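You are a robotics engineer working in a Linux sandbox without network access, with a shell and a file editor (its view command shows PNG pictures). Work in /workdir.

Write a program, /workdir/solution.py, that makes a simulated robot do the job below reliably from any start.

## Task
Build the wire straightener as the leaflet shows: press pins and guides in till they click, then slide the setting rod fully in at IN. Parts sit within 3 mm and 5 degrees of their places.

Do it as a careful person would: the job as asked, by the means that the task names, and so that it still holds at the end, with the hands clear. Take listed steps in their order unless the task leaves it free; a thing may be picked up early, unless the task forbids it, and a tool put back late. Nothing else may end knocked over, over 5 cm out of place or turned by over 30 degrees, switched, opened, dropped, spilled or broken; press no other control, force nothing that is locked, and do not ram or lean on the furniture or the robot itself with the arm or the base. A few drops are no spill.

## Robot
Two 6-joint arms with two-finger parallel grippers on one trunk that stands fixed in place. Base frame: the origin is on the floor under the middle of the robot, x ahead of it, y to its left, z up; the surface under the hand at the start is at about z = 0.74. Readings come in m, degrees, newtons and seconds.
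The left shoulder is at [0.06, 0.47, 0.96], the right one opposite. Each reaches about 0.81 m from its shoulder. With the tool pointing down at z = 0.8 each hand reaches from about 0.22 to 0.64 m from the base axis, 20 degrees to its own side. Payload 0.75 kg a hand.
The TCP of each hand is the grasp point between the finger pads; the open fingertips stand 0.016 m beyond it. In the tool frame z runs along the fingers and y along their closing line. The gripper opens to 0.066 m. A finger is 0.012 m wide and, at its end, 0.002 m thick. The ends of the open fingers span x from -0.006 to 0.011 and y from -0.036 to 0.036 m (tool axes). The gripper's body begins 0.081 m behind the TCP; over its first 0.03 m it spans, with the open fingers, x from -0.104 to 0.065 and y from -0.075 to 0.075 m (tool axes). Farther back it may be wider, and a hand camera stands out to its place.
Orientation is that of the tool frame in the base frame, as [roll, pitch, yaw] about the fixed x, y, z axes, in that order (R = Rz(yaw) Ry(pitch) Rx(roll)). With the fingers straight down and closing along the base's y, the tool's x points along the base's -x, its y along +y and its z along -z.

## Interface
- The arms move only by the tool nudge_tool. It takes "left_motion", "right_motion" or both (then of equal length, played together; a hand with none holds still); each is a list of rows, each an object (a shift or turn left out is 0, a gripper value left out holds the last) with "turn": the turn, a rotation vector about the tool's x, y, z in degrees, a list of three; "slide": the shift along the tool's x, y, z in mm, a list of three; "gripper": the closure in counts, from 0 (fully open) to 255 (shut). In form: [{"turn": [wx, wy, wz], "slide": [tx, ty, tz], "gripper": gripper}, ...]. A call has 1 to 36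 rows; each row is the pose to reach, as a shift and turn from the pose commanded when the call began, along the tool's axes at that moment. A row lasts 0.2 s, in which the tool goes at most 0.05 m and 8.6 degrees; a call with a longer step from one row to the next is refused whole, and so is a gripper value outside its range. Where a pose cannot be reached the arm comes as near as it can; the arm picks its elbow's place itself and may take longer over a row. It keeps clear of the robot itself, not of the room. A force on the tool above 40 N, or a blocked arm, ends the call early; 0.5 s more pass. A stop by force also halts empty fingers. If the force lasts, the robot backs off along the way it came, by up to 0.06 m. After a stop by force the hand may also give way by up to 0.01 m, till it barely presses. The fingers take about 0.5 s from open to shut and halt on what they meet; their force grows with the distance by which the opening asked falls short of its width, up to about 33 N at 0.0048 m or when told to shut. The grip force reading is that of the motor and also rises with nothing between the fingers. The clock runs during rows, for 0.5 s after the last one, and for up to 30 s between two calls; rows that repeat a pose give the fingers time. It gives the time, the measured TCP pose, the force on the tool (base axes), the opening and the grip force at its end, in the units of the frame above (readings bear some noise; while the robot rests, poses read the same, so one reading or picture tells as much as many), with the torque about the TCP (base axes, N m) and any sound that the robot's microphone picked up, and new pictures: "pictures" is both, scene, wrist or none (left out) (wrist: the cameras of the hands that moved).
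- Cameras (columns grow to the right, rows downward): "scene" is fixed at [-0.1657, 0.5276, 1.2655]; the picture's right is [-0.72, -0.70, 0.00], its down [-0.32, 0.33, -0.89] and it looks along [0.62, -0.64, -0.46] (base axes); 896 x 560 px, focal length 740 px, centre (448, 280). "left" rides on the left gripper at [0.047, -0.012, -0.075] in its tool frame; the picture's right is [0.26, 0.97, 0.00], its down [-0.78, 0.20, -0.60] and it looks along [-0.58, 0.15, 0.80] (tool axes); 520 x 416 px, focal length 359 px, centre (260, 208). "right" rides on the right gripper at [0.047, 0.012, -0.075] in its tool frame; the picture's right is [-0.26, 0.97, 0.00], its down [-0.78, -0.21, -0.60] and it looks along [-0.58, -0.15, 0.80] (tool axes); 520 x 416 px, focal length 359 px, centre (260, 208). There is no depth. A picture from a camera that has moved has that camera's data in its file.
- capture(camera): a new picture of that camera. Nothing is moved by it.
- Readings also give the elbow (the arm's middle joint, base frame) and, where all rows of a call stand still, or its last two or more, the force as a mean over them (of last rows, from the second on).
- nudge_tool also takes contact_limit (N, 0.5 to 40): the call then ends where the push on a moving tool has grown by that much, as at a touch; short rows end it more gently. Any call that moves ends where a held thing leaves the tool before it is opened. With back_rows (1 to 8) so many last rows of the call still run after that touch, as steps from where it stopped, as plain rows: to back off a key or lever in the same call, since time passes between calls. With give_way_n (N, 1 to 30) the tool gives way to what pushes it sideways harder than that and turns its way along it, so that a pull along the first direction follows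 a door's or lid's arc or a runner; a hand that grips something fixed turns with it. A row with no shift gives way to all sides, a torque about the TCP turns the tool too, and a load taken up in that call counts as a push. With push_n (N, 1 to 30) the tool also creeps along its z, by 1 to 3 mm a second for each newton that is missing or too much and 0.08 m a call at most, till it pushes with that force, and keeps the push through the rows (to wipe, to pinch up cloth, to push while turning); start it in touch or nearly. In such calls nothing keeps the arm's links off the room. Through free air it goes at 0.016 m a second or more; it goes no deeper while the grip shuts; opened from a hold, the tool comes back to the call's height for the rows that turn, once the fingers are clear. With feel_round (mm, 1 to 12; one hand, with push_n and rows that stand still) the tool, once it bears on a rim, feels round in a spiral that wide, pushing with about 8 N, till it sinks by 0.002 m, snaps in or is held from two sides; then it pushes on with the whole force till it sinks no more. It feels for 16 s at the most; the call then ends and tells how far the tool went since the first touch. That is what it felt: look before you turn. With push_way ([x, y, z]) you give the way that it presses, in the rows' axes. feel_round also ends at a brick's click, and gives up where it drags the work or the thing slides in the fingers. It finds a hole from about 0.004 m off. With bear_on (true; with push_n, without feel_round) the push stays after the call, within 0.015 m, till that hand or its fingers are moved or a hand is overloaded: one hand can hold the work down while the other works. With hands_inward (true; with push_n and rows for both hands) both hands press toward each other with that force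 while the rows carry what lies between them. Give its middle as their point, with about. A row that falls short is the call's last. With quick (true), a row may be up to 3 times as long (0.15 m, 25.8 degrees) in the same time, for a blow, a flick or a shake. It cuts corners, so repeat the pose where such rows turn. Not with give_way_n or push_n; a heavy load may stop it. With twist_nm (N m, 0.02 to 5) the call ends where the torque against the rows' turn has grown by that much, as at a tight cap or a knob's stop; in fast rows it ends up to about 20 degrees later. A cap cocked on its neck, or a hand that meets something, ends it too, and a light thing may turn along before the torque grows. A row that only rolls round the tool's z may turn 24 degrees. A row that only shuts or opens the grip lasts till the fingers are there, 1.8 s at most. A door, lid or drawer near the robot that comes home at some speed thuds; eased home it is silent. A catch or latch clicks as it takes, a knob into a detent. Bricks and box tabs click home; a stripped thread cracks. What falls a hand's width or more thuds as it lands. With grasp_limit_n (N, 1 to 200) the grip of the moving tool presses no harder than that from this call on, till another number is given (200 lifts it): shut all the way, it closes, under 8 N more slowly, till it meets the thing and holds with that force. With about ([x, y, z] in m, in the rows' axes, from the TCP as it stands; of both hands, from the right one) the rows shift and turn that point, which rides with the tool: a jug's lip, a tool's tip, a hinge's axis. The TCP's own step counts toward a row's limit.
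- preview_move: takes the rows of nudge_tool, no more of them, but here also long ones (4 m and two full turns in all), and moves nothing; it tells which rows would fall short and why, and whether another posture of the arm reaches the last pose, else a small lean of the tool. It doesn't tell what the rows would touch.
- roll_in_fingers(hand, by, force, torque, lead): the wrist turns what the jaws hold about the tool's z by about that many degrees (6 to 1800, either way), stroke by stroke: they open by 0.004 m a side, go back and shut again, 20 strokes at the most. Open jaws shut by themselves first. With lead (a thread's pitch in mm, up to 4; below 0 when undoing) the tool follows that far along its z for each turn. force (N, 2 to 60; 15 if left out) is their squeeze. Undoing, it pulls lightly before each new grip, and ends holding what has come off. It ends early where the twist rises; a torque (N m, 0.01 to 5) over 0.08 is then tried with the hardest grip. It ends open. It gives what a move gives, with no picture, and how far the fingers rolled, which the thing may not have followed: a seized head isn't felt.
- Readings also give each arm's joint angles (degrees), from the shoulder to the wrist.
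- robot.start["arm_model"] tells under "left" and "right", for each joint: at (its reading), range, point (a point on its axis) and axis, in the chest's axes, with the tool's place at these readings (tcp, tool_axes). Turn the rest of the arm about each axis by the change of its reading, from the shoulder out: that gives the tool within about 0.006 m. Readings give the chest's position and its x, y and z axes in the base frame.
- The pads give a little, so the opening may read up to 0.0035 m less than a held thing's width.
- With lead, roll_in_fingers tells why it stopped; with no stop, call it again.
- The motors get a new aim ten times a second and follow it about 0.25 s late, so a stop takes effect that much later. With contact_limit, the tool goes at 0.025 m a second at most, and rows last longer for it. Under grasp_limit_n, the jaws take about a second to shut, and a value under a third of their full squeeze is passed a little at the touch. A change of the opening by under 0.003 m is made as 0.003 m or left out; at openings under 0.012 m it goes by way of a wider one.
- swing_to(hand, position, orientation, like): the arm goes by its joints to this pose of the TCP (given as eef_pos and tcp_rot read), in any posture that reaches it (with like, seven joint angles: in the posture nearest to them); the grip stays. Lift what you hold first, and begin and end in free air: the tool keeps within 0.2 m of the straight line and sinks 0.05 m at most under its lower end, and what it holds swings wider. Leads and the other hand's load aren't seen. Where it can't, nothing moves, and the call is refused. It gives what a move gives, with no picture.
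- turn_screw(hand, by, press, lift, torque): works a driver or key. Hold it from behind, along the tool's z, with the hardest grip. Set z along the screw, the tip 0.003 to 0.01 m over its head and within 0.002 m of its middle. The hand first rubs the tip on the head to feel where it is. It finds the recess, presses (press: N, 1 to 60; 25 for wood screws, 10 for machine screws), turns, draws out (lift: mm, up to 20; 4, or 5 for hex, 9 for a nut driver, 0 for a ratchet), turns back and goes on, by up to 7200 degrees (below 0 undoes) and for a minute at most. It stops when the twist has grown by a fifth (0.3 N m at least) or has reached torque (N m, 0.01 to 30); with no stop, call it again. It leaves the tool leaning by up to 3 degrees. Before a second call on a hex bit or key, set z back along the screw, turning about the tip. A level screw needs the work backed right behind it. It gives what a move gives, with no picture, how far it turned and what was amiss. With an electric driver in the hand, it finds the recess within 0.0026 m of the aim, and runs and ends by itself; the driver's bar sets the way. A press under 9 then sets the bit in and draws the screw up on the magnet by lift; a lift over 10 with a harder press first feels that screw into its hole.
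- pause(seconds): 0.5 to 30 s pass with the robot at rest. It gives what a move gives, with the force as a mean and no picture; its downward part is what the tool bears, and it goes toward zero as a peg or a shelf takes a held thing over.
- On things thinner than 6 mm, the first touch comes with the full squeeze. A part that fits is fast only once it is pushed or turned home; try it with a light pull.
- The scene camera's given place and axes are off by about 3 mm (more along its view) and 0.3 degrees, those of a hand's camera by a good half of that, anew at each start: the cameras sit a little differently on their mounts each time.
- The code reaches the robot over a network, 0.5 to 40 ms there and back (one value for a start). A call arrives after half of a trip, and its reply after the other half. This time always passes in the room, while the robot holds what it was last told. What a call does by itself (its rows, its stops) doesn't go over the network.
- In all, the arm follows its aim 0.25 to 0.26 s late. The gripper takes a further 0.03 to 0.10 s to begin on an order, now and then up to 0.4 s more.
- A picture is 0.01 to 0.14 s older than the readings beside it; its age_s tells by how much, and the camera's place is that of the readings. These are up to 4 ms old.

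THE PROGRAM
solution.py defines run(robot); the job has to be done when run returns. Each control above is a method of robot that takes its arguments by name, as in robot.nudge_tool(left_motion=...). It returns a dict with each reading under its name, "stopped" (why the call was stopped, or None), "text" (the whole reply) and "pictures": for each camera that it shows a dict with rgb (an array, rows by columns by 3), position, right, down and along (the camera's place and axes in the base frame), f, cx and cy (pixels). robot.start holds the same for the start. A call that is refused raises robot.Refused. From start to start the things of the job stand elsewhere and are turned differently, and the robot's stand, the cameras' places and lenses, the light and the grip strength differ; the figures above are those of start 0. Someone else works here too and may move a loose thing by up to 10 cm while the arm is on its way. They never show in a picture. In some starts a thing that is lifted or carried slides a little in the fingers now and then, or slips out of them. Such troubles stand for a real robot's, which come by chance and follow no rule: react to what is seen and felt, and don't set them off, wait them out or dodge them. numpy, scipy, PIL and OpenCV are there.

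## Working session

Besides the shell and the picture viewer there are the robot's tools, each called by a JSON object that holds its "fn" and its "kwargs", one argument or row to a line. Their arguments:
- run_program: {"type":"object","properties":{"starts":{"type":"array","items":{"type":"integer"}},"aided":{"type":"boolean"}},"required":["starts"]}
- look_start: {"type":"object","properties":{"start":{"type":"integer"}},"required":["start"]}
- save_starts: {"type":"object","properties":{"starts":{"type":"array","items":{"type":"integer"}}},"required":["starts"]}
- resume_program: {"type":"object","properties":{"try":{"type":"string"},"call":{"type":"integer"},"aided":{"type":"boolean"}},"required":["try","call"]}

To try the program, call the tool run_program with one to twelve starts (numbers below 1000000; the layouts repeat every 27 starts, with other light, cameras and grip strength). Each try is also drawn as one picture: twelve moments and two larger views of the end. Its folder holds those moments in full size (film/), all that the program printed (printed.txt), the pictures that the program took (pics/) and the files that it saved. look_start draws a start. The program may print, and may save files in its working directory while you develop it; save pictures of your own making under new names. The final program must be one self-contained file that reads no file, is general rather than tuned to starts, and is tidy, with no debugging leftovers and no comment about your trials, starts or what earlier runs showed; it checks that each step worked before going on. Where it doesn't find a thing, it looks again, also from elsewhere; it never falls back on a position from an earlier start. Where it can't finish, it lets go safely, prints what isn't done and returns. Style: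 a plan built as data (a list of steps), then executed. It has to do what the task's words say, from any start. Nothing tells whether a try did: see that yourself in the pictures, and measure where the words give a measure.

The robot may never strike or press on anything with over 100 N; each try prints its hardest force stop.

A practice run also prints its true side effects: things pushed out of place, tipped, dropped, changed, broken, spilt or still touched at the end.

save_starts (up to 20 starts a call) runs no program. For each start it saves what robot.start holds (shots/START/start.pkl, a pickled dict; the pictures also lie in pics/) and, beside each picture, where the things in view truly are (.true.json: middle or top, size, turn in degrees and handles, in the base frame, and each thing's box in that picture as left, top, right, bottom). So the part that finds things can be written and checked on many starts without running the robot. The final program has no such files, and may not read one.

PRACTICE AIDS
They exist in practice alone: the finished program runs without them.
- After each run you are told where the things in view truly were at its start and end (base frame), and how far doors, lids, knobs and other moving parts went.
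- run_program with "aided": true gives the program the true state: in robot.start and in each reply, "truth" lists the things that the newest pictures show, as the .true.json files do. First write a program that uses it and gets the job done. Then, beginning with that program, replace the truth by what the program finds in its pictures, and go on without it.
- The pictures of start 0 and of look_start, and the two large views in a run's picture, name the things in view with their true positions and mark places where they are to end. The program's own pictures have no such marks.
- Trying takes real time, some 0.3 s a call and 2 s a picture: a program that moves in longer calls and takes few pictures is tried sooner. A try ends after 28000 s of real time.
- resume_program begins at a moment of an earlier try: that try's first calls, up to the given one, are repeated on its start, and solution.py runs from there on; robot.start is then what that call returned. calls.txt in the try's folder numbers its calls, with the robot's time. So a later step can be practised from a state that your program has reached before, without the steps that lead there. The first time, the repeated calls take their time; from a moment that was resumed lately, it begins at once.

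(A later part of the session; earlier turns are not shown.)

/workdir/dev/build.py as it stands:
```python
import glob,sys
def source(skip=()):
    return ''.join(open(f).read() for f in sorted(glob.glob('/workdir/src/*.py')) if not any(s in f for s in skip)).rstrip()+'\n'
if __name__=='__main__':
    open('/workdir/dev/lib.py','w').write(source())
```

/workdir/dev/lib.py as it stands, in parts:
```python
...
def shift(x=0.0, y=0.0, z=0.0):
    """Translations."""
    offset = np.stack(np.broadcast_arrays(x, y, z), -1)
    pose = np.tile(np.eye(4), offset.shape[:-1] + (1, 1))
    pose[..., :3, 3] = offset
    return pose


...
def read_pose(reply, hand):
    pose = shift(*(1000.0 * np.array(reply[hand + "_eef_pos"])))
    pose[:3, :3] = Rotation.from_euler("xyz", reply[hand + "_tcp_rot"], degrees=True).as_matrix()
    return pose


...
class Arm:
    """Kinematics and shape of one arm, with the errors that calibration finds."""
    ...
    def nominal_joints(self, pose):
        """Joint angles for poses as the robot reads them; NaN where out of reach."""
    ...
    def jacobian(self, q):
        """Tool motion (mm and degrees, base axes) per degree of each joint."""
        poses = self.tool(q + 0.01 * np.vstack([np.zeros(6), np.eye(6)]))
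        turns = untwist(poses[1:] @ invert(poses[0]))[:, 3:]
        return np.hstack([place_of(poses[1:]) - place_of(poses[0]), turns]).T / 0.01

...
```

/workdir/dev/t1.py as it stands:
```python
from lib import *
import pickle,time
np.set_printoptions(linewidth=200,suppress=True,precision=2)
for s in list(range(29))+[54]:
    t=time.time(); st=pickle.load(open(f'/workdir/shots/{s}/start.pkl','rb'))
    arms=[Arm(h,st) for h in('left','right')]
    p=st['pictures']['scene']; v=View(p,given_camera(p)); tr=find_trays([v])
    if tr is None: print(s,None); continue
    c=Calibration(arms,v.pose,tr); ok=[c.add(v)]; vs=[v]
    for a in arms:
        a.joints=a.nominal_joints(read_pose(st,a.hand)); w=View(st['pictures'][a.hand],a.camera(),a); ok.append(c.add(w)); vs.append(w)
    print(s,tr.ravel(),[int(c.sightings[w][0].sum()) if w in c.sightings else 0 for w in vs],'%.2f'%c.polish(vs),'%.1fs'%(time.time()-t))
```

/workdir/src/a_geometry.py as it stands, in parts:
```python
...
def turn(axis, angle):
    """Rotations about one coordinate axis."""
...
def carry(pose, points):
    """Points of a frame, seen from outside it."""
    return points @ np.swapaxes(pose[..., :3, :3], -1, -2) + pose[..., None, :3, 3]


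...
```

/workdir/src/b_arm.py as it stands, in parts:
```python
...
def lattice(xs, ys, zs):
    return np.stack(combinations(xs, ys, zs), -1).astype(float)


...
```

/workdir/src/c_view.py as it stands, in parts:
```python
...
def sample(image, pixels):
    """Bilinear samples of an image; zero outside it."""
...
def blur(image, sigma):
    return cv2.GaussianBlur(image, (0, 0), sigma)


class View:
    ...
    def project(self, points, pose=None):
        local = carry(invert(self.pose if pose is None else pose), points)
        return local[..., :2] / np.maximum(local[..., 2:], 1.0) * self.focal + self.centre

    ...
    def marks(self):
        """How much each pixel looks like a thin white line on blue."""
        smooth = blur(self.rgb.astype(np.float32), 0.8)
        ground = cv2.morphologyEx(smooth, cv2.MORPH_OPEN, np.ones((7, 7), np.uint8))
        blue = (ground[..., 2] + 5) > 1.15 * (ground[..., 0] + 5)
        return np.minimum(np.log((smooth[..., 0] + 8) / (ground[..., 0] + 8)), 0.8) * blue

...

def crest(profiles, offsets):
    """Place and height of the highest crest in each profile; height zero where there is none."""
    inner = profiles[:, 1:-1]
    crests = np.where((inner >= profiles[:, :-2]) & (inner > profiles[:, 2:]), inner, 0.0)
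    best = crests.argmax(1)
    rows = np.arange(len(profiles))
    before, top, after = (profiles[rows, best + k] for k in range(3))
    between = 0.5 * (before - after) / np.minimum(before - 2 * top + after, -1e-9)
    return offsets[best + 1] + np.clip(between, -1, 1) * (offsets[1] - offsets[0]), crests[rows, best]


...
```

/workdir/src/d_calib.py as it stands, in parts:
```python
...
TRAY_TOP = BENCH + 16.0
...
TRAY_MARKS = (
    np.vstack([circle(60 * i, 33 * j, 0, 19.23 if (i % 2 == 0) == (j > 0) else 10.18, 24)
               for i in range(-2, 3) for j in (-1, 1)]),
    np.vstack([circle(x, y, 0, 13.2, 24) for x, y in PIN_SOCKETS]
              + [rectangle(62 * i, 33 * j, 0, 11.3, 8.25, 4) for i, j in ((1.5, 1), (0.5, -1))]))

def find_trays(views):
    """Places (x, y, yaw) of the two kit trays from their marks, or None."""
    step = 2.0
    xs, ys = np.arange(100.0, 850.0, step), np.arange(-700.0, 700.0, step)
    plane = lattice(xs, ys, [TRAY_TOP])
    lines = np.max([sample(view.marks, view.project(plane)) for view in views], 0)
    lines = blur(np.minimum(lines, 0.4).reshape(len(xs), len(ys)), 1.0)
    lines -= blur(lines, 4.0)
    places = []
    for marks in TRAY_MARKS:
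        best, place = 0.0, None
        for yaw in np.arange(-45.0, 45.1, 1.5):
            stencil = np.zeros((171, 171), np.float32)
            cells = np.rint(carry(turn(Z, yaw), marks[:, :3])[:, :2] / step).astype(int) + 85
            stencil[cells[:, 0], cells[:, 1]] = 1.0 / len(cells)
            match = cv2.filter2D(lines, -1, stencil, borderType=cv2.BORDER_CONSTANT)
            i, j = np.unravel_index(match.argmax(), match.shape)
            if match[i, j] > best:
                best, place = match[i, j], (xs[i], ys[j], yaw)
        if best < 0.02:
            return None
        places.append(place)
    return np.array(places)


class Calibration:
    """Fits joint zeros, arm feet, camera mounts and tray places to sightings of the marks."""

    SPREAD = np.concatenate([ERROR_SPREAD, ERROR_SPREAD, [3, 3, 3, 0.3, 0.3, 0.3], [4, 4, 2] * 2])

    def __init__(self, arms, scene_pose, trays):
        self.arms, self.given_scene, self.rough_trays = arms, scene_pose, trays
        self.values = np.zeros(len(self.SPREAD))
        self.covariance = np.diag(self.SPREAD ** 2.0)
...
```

```bash
cd /workdir; python3 dev/build.py; cat > dev/k1.py <<'E'
from lib import *
import pickle
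np.set_printoptions(linewidth=200,suppress=True,precision=3)
for run,s in(('007_start21',21),('007_start6',6)):
  n,L=pickle.load(open(f'/workdir/runs/{run}/log.pkl','rb'))
  st=pickle.load(open(f'/workdir/shots/{s}/start.pkl','rb'))
  for h in('left','right'):
    a=Arm(h,st); D=[];T=[];Q=[]
    for tag,qc,r in L:
        if h not in qc or h+'_eef_pos' not in r: continue
        q=a.nominal_joints(read_pose(r,h)); J=a.jacobian(q)
        J=np.vstack([J[:3]/1000*180/np.pi,J[3:]])
        tau=J.T@np.r_[r[h+'_ft_force'],r[h+'_ft_torque']]
        D.append(q-np.degrees(qc[h]));T.append(tau);Q.append(q)
    D=np.array(D);T=np.array(T);Q=np.array(Q)
    print(run,h,len(D))
    for j in range(6):
        A=np.c_[D[:,j],np.ones(len(D))]; c=np.linalg.lstsq(A,T[:,j],rcond=None)[0]
        print(j,'Nm/deg,off',c,'Nm/rad %.1f'%(c[0]*57.3),'res %.3f'%np.std(T[:,j]-A@c),'D range',np.percentile(D[:,j],[2,25,50,75,98]))
print(L[5][2]['text'])
E
cd dev; python3 k1.py
```

```text
007_start21 left 144
0 Nm/deg,off [0.121 0.007] Nm/rad 6.9 res 0.421 D range [-0.224 -0.119 -0.066  0.     0.172]
1 Nm/deg,off [ 0.973 -0.906] Nm/rad 55.8 res 0.753 D range [0.22  0.693 0.902 1.39  2.597]
2 Nm/deg,off [ 2.13  -0.388] Nm/rad 122.0 res 1.026 D range [-0.412 -0.151 -0.036  0.28   0.869]
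3 Nm/deg,off [-0.069  0.015] Nm/rad -3.9 res 0.175 D range [-1.125 -0.135  0.052  0.139  0.628]
4 Nm/deg,off [ 0.212 -0.269] Nm/rad 12.2 res 0.915 D range [-0.393  0.079  0.258  0.329  0.402]
5 Nm/deg,off [-0.037 -0.009] Nm/rad -2.1 res 0.033 D range [-0.486 -0.233 -0.131  0.122  0.763]
007_start21 right 143
0 Nm/deg,off [ 0.068 -0.003] Nm/rad 3.9 res 0.322 D range [-0.189 -0.067 -0.031  0.012  0.197]
1 Nm/deg,off [ 0.872 -0.678] Nm/rad 49.9 res 0.586 D range [0.106 0.625 0.77  1.268 2.277]
2 Nm/deg,off [ 2.737 -1.271] Nm/rad 156.8 res 0.742 D range [-0.283  0.142  0.377  0.41   1.146]
3 Nm/deg,off [0.116 0.007] Nm/rad 6.7 res 0.137 D range [-0.567 -0.05   0.037  0.075  0.423]
4 Nm/deg,off [-0.997 -0.407] Nm/rad -57.1 res 0.813 D range [-0.543 -0.175 -0.126 -0.056  0.335]
5 Nm/deg,off [0.001 0.003] Nm/rad 0.1 res 0.033 D range [-0.377 -0.085 -0.052  0.014  0.599]
007_start6 left 126
0 Nm/deg,off [ 0.216 -0.035] Nm/rad 12.4 res 0.438 D range [-0.201 -0.051 -0.014  0.018  0.203]
1 Nm/deg,off [ 1.044 -0.712] Nm/rad 59.8 res 0.801 D range [0.122 0.48  0.634 1.169 2.285]
2 Nm/deg,off [ 2.35  -1.261] Nm/rad 134.6 res 0.800 D range [-0.316  0.311  0.434  0.682  1.706]
3 Nm/deg,off [0.019 0.016] Nm/rad 1.1 res 0.157 D range [-0.524 -0.109 -0.05   0.043  0.623]
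4 Nm/deg,off [-1.223 -0.172] Nm/rad -70.1 res 0.876 D range [-0.689 -0.055  0.047  0.102  0.472]
5 Nm/deg,off [-0.035 -0.011] Nm/rad -2.0 res 0.035 D range [-0.543 -0.238 -0.183  0.025  0.465]
007_start6 right 125
0 Nm/deg,off [ 0.358 -0.074] Nm/rad 20.5 res 0.475 D range [-0.155  0.049  0.133  0.191  0.349]
1 Nm/deg,off [ 1.086 -0.992] Nm/rad 62.2 res 0.701 D range [0.229 0.712 0.981 1.429 2.522]
2 Nm/deg,off [ 1.411 -0.577] Nm/rad 80.8 res 1.140 D range [-0.479 -0.018  0.184  0.269  1.082]
3 Nm/deg,off [-0.053  0.007] Nm/rad -3.0 res 0.143 D range [-0.579 -0.22  -0.157  0.075  0.716]
4 Nm/deg,off [-0.342 -0.231] Nm/rad -19.6 res 0.934 D range [-0.613 -0.008  0.178  0.249  0.645]
5 Nm/deg,off [-0.02   0.006] Nm/rad -1.1 res 0.026 D range [-0.749 -0.042  0.304  0.405  0.591]
time_s: 9.0
left_eef_pos: [0.5257, 0.1034, 0.8375]
left_tcp_rot: [-172.5, -9.7, -167.5]
left_ft_force: [0.3, 0.0, -4.1]
left_ft_torque: [-0.12, -0.08, 0.03]
left_gripper_width: 0.0659
left_finger_force: 0.1
left_joint angles: [34.1, 63.9, 0.0, 27.2, 12.2, 90.1, 47.1]
left_elbow: [0.305, 0.3043, 1.0378]
right_eef_pos: [0.3564, -0.2963, 0.9802]
right_tcp_rot: [-179.0, -0.3, -157.3]
right_ft_force: [4.8, 3.7, 0.9]
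right_ft_torque: [-0.03, 0.12, -0.03]
right_gripper_width: 0.0659
right_finger_force: 0.0
right_joint angles: [30.9, -0.6, 0.0, 106.2, -1.0, 74.9, 8.5]
right_elbow: [0.108, -0.4411, 1.261]
left joints allow a turn about the tool's z of: [220.0, -120.0]
chest position: [0.0002, -0.0003, 0.9599]
chest axes: [[1.0, 0.0, 0.0], [0.0, 1.0, 0.0], [0.0, 0.0, 1.0]]
```

```bash
cd /workdir/dev; cat > k2.py <<'E'
from lib import *
import pickle
np.set_printoptions(linewidth=220,suppress=True,precision=2)
L=pickle.load(open(f'/workdir/runs/006_start9/log.pkl','rb'))
print(type(L),len(L)); 
x=L[5] if isinstance(L,list) else L[1][5]
print([type(a) for a in x]); print(x[:-1]); print({k:v for k,v in x[-1].items() if k not in('text','pictures')})
E
python3 k2.py; head -c 1500 ../runs/006_start9/printed.txt; ls ../runs/006_start9; head -5 ../runs/006_start9/calls.txt | cut -c1-300
```

```text
<class 'list'> 215
[<class 'tuple'>, <class 'dict'>, <class 'dict'>]
(('j', 0, 2), {'left': (array([0.49, 0.1 , 0.86]), array([[-0.69,  0.64,  0.32],
       [ 0.58,  0.77, -0.27],
       [-0.42, -0.  , -0.91]])), 'right': (array([ 0.41, -0.24,  0.86]), array([[-0.85, -0.53,  0.  ],
       [-0.53,  0.85, -0.  ],
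       [-0.  ,  0.  , -1.  ]]))})
{'stopped': None, 'time_s': 5.8, 'left_eef_pos': [0.4842, 0.107, 0.8507], 'left_tcp_rot': [179.9, 24.0, 139.9], 'left_ft_force': [2.3, -1.7, 1.4], 'left_ft_torque': [0.14, 0.16, -0.01], 'left_gripper_width': 0.0659, 'left_finger_force': 0.0, 'left_joint angles': [40.7, 33.3, 0.0, 85.6, -0.5, 37.1, 0.9], 'left_elbow': [0.223, 0.33, 1.1781], 'right_eef_pos': [0.4099, -0.24, 0.8562], 'right_tcp_rot': [180.0, -0.8, -148.2], 'right_ft_force': [-1.4, -0.4, 1.3], 'right_ft_torque': [-0.06, 0.1, -0.03], 'right_gripper_width': 0.0659, 'right_finger_force': 0.1, 'right_joint angles': [33.3, 22.1, 0.0, 100.1, 0.0, 58.7, 1.5], 'right_elbow': [0.2001, -0.3781, 1.2161], "left joints allow a turn about the tool's z of": [170.0, -170.0], "right joints allow a turn about the tool's z of": [170.0, -170.0], 'chest position': [0.0, 0.0, 0.9601], 'chest axes': [[1.0, 0.0, 0.0], [0.0, 1.0, 0.0], [0.0, 0.0, 1.0]]}
calls.txt
film
film.png
log.pkl
pics
printed.txt
solution.py
1 1.7 s swing_to
2 3.0 s swing_to
3 3.7 s nudge_tool
4 4.4 s nudge_tool
5 5.2 s nudge_tool
```

```bash
cd /workdir/dev; cat > k2.py <<'E'
from lib import *
import pickle
np.set_printoptions(linewidth=220,suppress=True,precision=2)
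L=pickle.load(open(f'/workdir/runs/006_start9/log.pkl','rb'))
st=pickle.load(open(f'/workdir/shots/9/start.pkl','rb'))
for h in('left','right'):
  a=Arm(h,st)
  for j in range(6):
    out=[]
    for tag,c,r in L:
        if tag and tag[0]=='j' and tag[1]==j:
            P=shift(*(1000*c[h][0])); P[:3,:3]=c[h][1]
            out.append((a.nominal_joints(P)[j],a.nominal_joints(read_pose(r,h))[j]))
    o=np.array(out); o-=o[0,0]
    print(h,j,'c',o[:,0]);print(h,j,'m',o[:,1])
E
python3 k2.py
```

```text
left 0 c [ 0.    0.1   0.2   0.3   0.3   0.15  0.   -0.15 -0.3  -0.45 -0.6  -0.75 -0.9  -1.05 -1.2  -1.35 -1.5  -1.5  -1.2  -0.9  -0.6  -0.3   0.   -2.   -2.  ]
left 0 m [ 0.08  0.08  0.08  0.2   0.22  0.22  0.17 -0.06 -0.23 -0.47 -0.61 -0.65 -0.75 -0.96 -1.   -1.25 -1.49 -1.47 -1.47 -1.12 -0.88 -0.45 -0.15 -2.05 -2.05]
left 1 c [ 0.    0.1   0.2   0.3   0.3   0.15  0.   -0.15 -0.3  -0.45 -0.6  -0.75 -0.9  -1.05 -1.2  -1.35 -1.5  -1.5  -1.2  -0.9  -0.6  -0.3   0.   -2.   -2.  ]
left 1 m [0.27 0.33 0.39 0.45 0.51 0.53 0.59 0.6  0.63 0.6  0.58 0.59 0.57 0.56 0.55 0.53 0.47 0.47 0.46 0.43 0.41 0.46 0.59 0.28 0.23]
left 2 c [ 0.    0.1   0.2   0.3   0.3   0.15 -0.   -0.15 -0.3  -0.45 -0.6  -0.75 -0.9  -1.05 -1.2  -1.35 -1.5  -1.5  -1.2  -0.9  -0.6  -0.3  -0.   -2.   -2.  ]
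left 2 m [-0.19  0.03  0.17  0.16  0.2   0.27  0.29  0.31 -0.02  0.03 -0.02 -0.11 -0.45 -0.57 -0.62 -1.   -0.97 -1.   -0.98 -0.47 -0.28  0.13  0.21 -1.34 -1.38]
left 3 c [ 0.    0.1   0.2   0.3   0.3   0.15  0.   -0.15 -0.3  -0.45 -0.6  -0.75 -0.9  -1.05 -1.2  -1.35 -1.5  -1.5  -1.2  -0.9  -0.6  -0.3   0.   -2.   -2.  ]
left 3 m [-0.19 -0.09 -0.07 -0.08 -0.08 -0.07 -0.08 -0.16 -0.25 -0.26 -0.27 -0.26 -0.37 -0.97 -0.97 -1.15 -1.16 -1.16 -1.05 -0.63 -0.71 -0.41 -0.44 -1.71 -1.64]
left 4 c [ 0.    0.1   0.2   0.3   0.3   0.15  0.   -0.15 -0.3  -0.45 -0.6  -0.75 -0.9  -1.05 -1.2  -1.35 -1.5  -1.5  -1.2  -0.9  -0.6  -0.3   0.   -2.   -2.  ]
left 4 m [-0.09  0.14  0.16  0.17  0.17  0.19  0.19  0.21  0.13 -0.06 -0.16 -0.14 -0.27 -0.98 -0.96 -1.19 -1.34 -1.34 -1.34 -1.36 -0.81 -0.22 -0.21 -1.3  -1.27]
left 5 c [ 0.    0.1   0.2   0.3   0.3   0.15 -0.   -0.15 -0.3  -0.45 -0.6  -0.75 -0.9  -1.05 -1.2  -1.35 -1.5  -1.5  -1.2  -0.9  -0.6  -0.3  -0.   -2.   -2.  ]
left 5 m [-1.06 -0.9  -0.12 -0.13 -0.13 -0.13 -0.11 -0.11 -0.12 -0.72 -0.71 -0.36 -0.94 -1.1  -1.1  -1.1  -1.43 -1.62 -1.62 -1.2  -0.63 -0.63 -0.58 -2.08 -1.94]
right 0 c [ 0.    0.1   0.2   0.3   0.3   0.15  0.   -0.15 -0.3  -0.45 -0.6  -0.75 -0.9  -1.05 -1.2  -1.35 -1.5  -1.5  -1.2  -0.9  -0.6  -0.3   0.   -2.   -2.  ]
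right 0 m [-0.12 -0.11  0.13  0.15  0.15  0.16  0.16  0.01 -0.12 -0.22 -0.35 -0.49 -0.64 -0.8  -0.93 -1.12 -1.38 -1.39 -1.39 -1.09 -0.8  -0.48 -0.22 -2.04 -2.05]
right 1 c [ 0.    0.1   0.2   0.3   0.3   0.15  0.   -0.15 -0.3  -0.45 -0.6  -0.75 -0.9  -1.05 -1.2  -1.35 -1.5  -1.5  -1.2  -0.9  -0.6  -0.3   0.   -2.   -2.  ]
right 1 m [ 0.1   0.22  0.24  0.26  0.32  0.37  0.38  0.32  0.35  0.3   0.31  0.3   0.3   0.28  0.29  0.24  0.22  0.22  0.15  0.15  0.17  0.16  0.28 -0.16 -0.18]
right 2 c [ 0.    0.1   0.2   0.3   0.3   0.15  0.   -0.15 -0.3  -0.45 -0.6  -0.75 -0.9  -1.05 -1.2  -1.35 -1.5  -1.5  -1.2  -0.9  -0.6  -0.3  -0.   -2.   -2.  ]
right 2 m [ 0.02  0.02  0.22  0.27  0.3   0.3   0.29  0.32  0.06  0.   -0.02 -0.06 -0.34 -0.75 -0.78 -0.79 -0.86 -0.82 -0.86 -0.7  -0.43 -0.15  0.08 -1.28 -1.33]
right 3 c [ 0.    0.1   0.2   0.3   0.3   0.15  0.   -0.15 -0.3  -0.45 -0.6  -0.75 -0.9  -1.05 -1.2  -1.35 -1.5  -1.5  -1.2  -0.9  -0.6  -0.3   0.   -2.   -2.  ]
right 3 m [-0.49 -0.02 -0.02 -0.02 -0.02 -0.03 -0.03 -0.03 -0.51 -0.51 -0.51 -0.51 -0.63 -1.1  -1.1  -1.7  -1.58 -1.58 -1.58 -1.58 -1.11 -0.63 -0.39 -1.83 -2.07]
right 4 c [ 0.    0.1   0.2   0.3   0.3   0.15 -0.   -0.15 -0.3  -0.45 -0.6  -0.75 -0.9  -1.05 -1.2  -1.35 -1.5  -1.5  -1.2  -0.9  -0.6  -0.3  -0.   -2.   -2.  ]
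right 4 m [-0.36  0.05  0.04  0.05  0.05  0.05  0.05  0.12 -0.08 -0.1  -0.28 -0.26 -0.48 -0.46 -0.66 -1.21 -1.2  -1.19 -1.32 -1.09 -0.46 -0.46  0.   -1.58 -1.57]
right 5 c [ 0.    0.1   0.2   0.3   0.3   0.15  0.   -0.15 -0.3  -0.45 -0.6  -0.75 -0.9  -1.05 -1.2  -1.35 -1.5  -1.5  -1.2  -0.9  -0.6  -0.3   0.   -2.   -2.  ]
right 5 m [ 0.2   0.3   0.3   0.3   0.29  0.29  0.3   0.3   0.29 -0.02 -0.02 -0.02 -0.46 -0.68 -0.58 -0.57 -1.02 -1.12 -1.22 -0.66 -0.66 -0.18 -0.13 -1.34 -1.34]
```

```bash
cd /workdir; cat > dev/v1.py <<'E'
from lib import *
import pickle
L=pickle.load(open('/workdir/runs/005_start9/log.pkl','rb'))
ims=[L[i]['pictures'][h]['rgb'] for i in (3,9,15) for h in('left','right')]
cv2.imwrite('/workdir/dbg/a.png',np.vstack([np.hstack(ims[0::2]),np.hstack(ims[1::2])])[...,::-1])
E
cd dev; python3 v1.py
```

```text
(no output)
```

View /workdir/dbg/a.png

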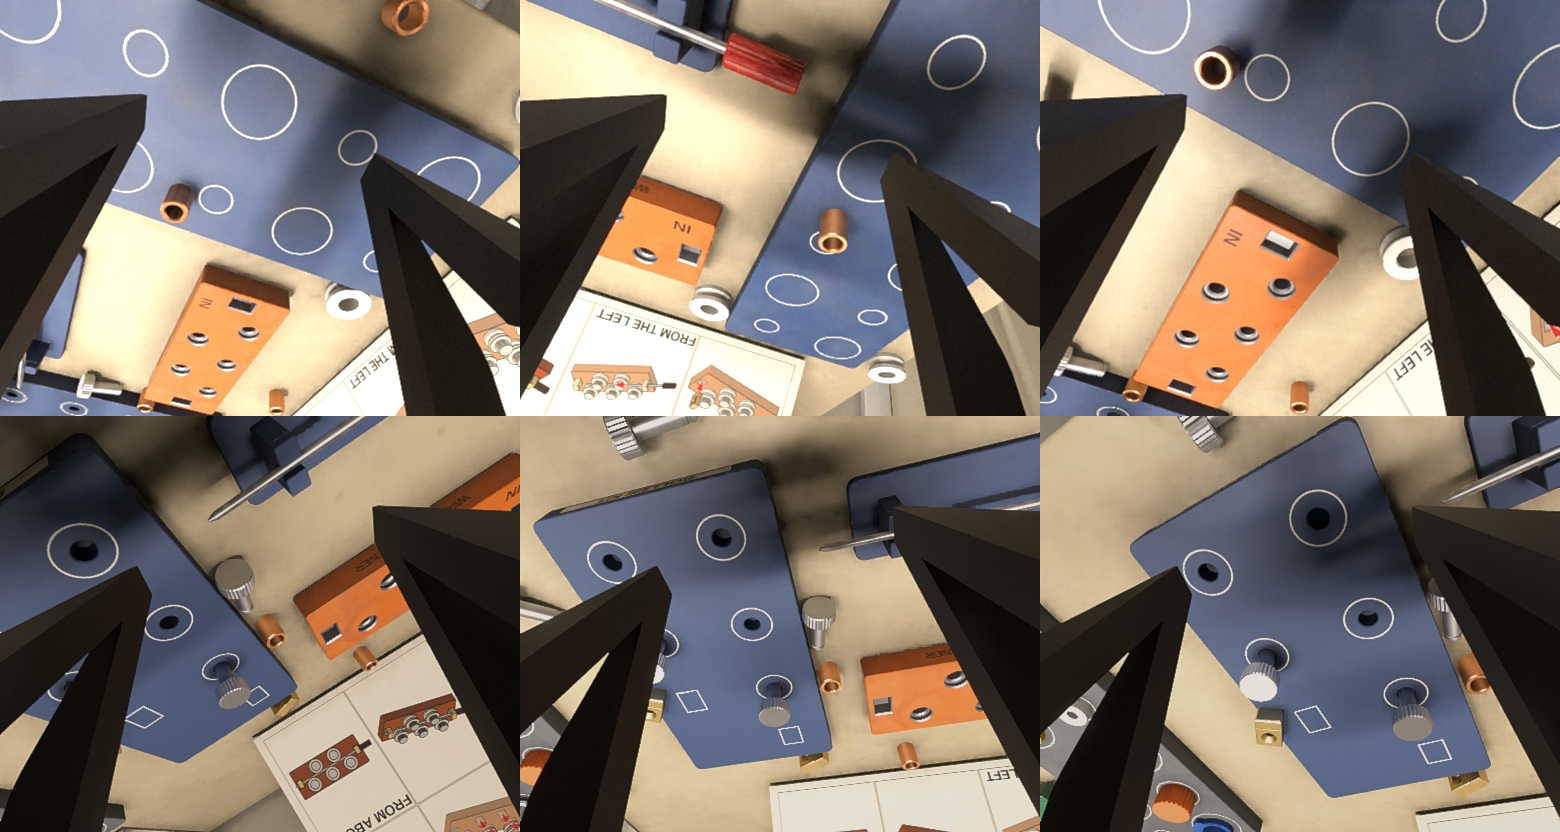

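```bash
cd /workdir/dev; export OMP_NUM_THREADS=1 OPENBLAS_NUM_THREADS=1; sed 's/list(range(29))+\[54\]/[0,5]/' t1.py > t1b.py; python3 -m cProfile -s tottime t1b.py | head -24
```

```text
0 [ 492.  186.    0.  480. -198.   -3.] [362, 219, 151] 0.07 5.5s
5 [ 508.    88.    -1.5  480.  -296.     0. ] [276, 222, 131] 0.07 5.7s
         667916 function calls (653269 primitive calls) in 11.757 seconds

   Ordered by: internal time

   ncalls  tottime  percall  cumtime  percall filename:lineno(function)
      244    9.593    0.039    9.593    0.039 {filter2D}
     1336    0.292    0.000    0.298    0.000 lib.py:73(carry)
      734    0.189    0.000    0.189    0.000 {method 'astype' of 'numpy.ndarray' objects}
      118    0.150    0.001    0.150    0.001 {GaussianBlur}
     2023    0.133    0.000    0.135    0.000 shape_base.py:380(stack)
      452    0.122    0.000    0.336    0.001 lib.py:361(project)
      613    0.055    0.000    0.055    0.000 {method 'reduce' of 'numpy.ufunc' objects}
      640    0.046    0.000    0.133    0.000 lib.py:432(posed)
      363    0.044    0.000    0.044    0.000 {built-in method marshal.loads}
    64/61    0.042    0.001    0.047    0.001 {built-in method _imp.create_dynamic}
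      212    0.040    0.000    0.527    0.002 lib.py:513(misfit)
      104    0.037    0.000    0.606    0.006 lib.py:154(solve)
      960    0.034    0.000    0.034    0.000 lib.py:502(<genexpr>)
     1988    0.032    0.000    0.072    0.000 lib.py:31(turn)
      110    0.028    0.000    0.028    0.000 {remap}
      346    0.026    0.000    0.026    0.000 {method 'argmax' of 'numpy.ndarray' objects}
        2    0.026    0.013   10.164    5.082 lib.py:449(find_trays)
```

```bash
cd /workdir/src; python3 - <<'E'
import re
s=open('d_calib.py').read()
a=s.index('def find_trays'); b=s.index('class Calibration')
s=s[:a]+'''def find_trays(views):
    """Places (x, y, yaw) of the two kit trays from their marks, or None."""
    plan = Plan((200.0, 750.0), (-560.0, 560.0), 2.5, 170.0)
    plane = plan.points(TRAY_TOP)
    lines = np.max([sample(view.marks, view.project(plane)) for view in views], 0)
    lines = blur(np.minimum(lines, 0.4), 1.0)
    lines -= blur(lines, 3.5)
    matches = [plan.match(lines, marks[::2], np.arange(-40.0, 40.1, 2.0)) for marks in TRAY_MARKS]
    if min(score for score, _ in matches) < 0.015:
        return None
    return np.array([place for _, place in matches])


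'''+s[b:]
open('d_calib.py','w').write(s)
s=open('c_view.py').read()
s=s.replace('''def crest(profiles''','''class Plan:
    """A level grid over the bench, with a border so that patterns may reach past its ends."""

    def __init__(self, xs, ys, step, border):
        self.step, self.border = step, int(border / step) + 1
        margin = self.border * step
        self.xs, self.ys = (np.arange(low - margin, high + margin, step) for low, high in (xs, ys))

    def points(self, z):
        return lattice(self.xs, self.ys, [z]).reshape(len(self.xs), len(self.ys), 3)

    def match(self, image, pattern, yaws, weights=None):
        """The best mean that a flat pattern of points collects from an image, and its (x, y, yaw)."""
        weights = np.ones(len(pattern)) if weights is None else weights
        rows, columns = np.array(image.shape) - 2 * self.border
        best = (-np.inf, None)
        for yaw in yaws:
            cells = np.rint(carry(turn(Z, yaw), pattern[:, :3])[:, :2] / self.step).astype(int)
            total = np.zeros((rows, columns), np.float32)
            for (i, j), weight in zip(cells + self.border, weights / len(pattern)):
                cv2.scaleAdd(image[i:i + rows, j:j + columns], weight, total, total)
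            i, j = np.unravel_index(total.argmax(), total.shape)
            if total[i, j] > best[0]:
                best = (total[i, j], (self.xs[i + self.border], self.ys[j + self.border], yaw))
        return best


def crest(profiles''')
open('c_view.py','w').write(s)
E
cd ../dev; python3 build.py; export OMP_NUM_THREADS=1 OPENBLAS_NUM_THREADS=1; python3 t1.py
```

```text
0 [ 492.5  185.     0.   480.  -197.5   -2. ] [362, 219, 151] 0.07 0.9s
1 [ 492.5  137.5    0.   475.  -242.5    0. ] [196, 219, 140] 0.07 0.8s
2 [ 445.   132.5    0.   427.5 -250.     0. ] [365, 207, 152] 0.07 0.7s
3 [ 502.5  237.5    0.   485.  -145.     0. ] [344, 161, 145] 0.06 0.7s
4 [ 492.5  132.5    0.   477.5 -250.     0. ] [306, 223, 139] 0.06 0.7s
5 [ 507.5   87.5   -2.   480.  -295.     0. ] [276, 222, 131] 0.07 0.7s
6 [ 495.   232.5    0.   512.5 -175.   -10. ] [282, 227, 140] 0.07 0.7s
7 [455.  352.5   4.  470.  -47.5   0. ] [274, 211, 65] 0.08 0.6s
8 [ 437.5  182.5    0.   422.5 -192.5    0. ] [366, 154, 105] 0.08 0.7s
9 [ 487.5  185.     0.   472.5 -195.     0. ] [328, 229, 145] 0.07 0.7s
10 [ 495.   240.     0.   497.5 -175.    10. ] [242, 225, 125] 0.06 0.7s
11 [ 482.5  152.5   -4.   490.  -240.     0. ] [332, 186, 133] 0.09 0.8s
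12 [ 495.  240.    0.  520. -170.   -6.] [330, 219, 90] 0.08 1.1s
13 [ 435.   195.     0.   417.5 -177.5    0. ] [285, 137, 90] 0.09 0.8s
14 [ 490.   182.5    0.   472.5 -195.     0. ] [195, 201, 56] 0.07 0.9s
15 [ 497.5  132.5    0.   480.  -245.     0. ] [321, 230, 141] 0.07 0.7s
16 [ 487.5  185.     0.   472.5 -197.5    0. ] [265, 206, 145] 0.07 0.7s
17 [490.  330.    0.  472.5 -52.5   0. ] [367, 240, 121] 0.07 0.7s
18 [ 435.   185.     0.   420.  -197.5    0. ] [321, 83, 43] 0.07 0.8s
19 [ 487.5  242.5    0.   470.  -132.5    0. ] [343, 218, 134] 0.06 0.7s
20 [ 485.    37.5    0.   470.  -345.     0. ] [341, 203, 140] 0.06 0.7s
21 [ 452.5  207.5   -2.   422.5 -190.     0. ] [277, 240, 124] 0.06 0.7s
22 [ 492.5  175.     0.   477.5 -202.5    0. ] [335, 200, 134] 0.07 1.0s
23 [ 492.5  132.5    0.   512.5 -280.    -2. ] [330, 211, 143] 0.08 0.9s
24 [ 490.   190.     0.   477.5 -190.     0. ] [272, 204, 126] 0.07 1.0s
25 [ 505.   230.     0.   502.5 -192.5   -8. ] [369, 235, 141] 0.07 0.9s
26 [ 440.   237.5    0.   425.  -142.5    0. ] [279, 172, 132] 0.06 0.8s
27 [ 485.   177.5    0.   477.5 -202.5   -2. ] [360, 165, 152] 0.08 0.7s
28 [ 487.5  125.     0.   472.5 -252.5    0. ] [341, 173, 138] 0.08 0.8s
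54 [ 482.5  177.5    0.   472.5 -200.    -2. ] [346, 215, 127] 0.09 0.7s
```

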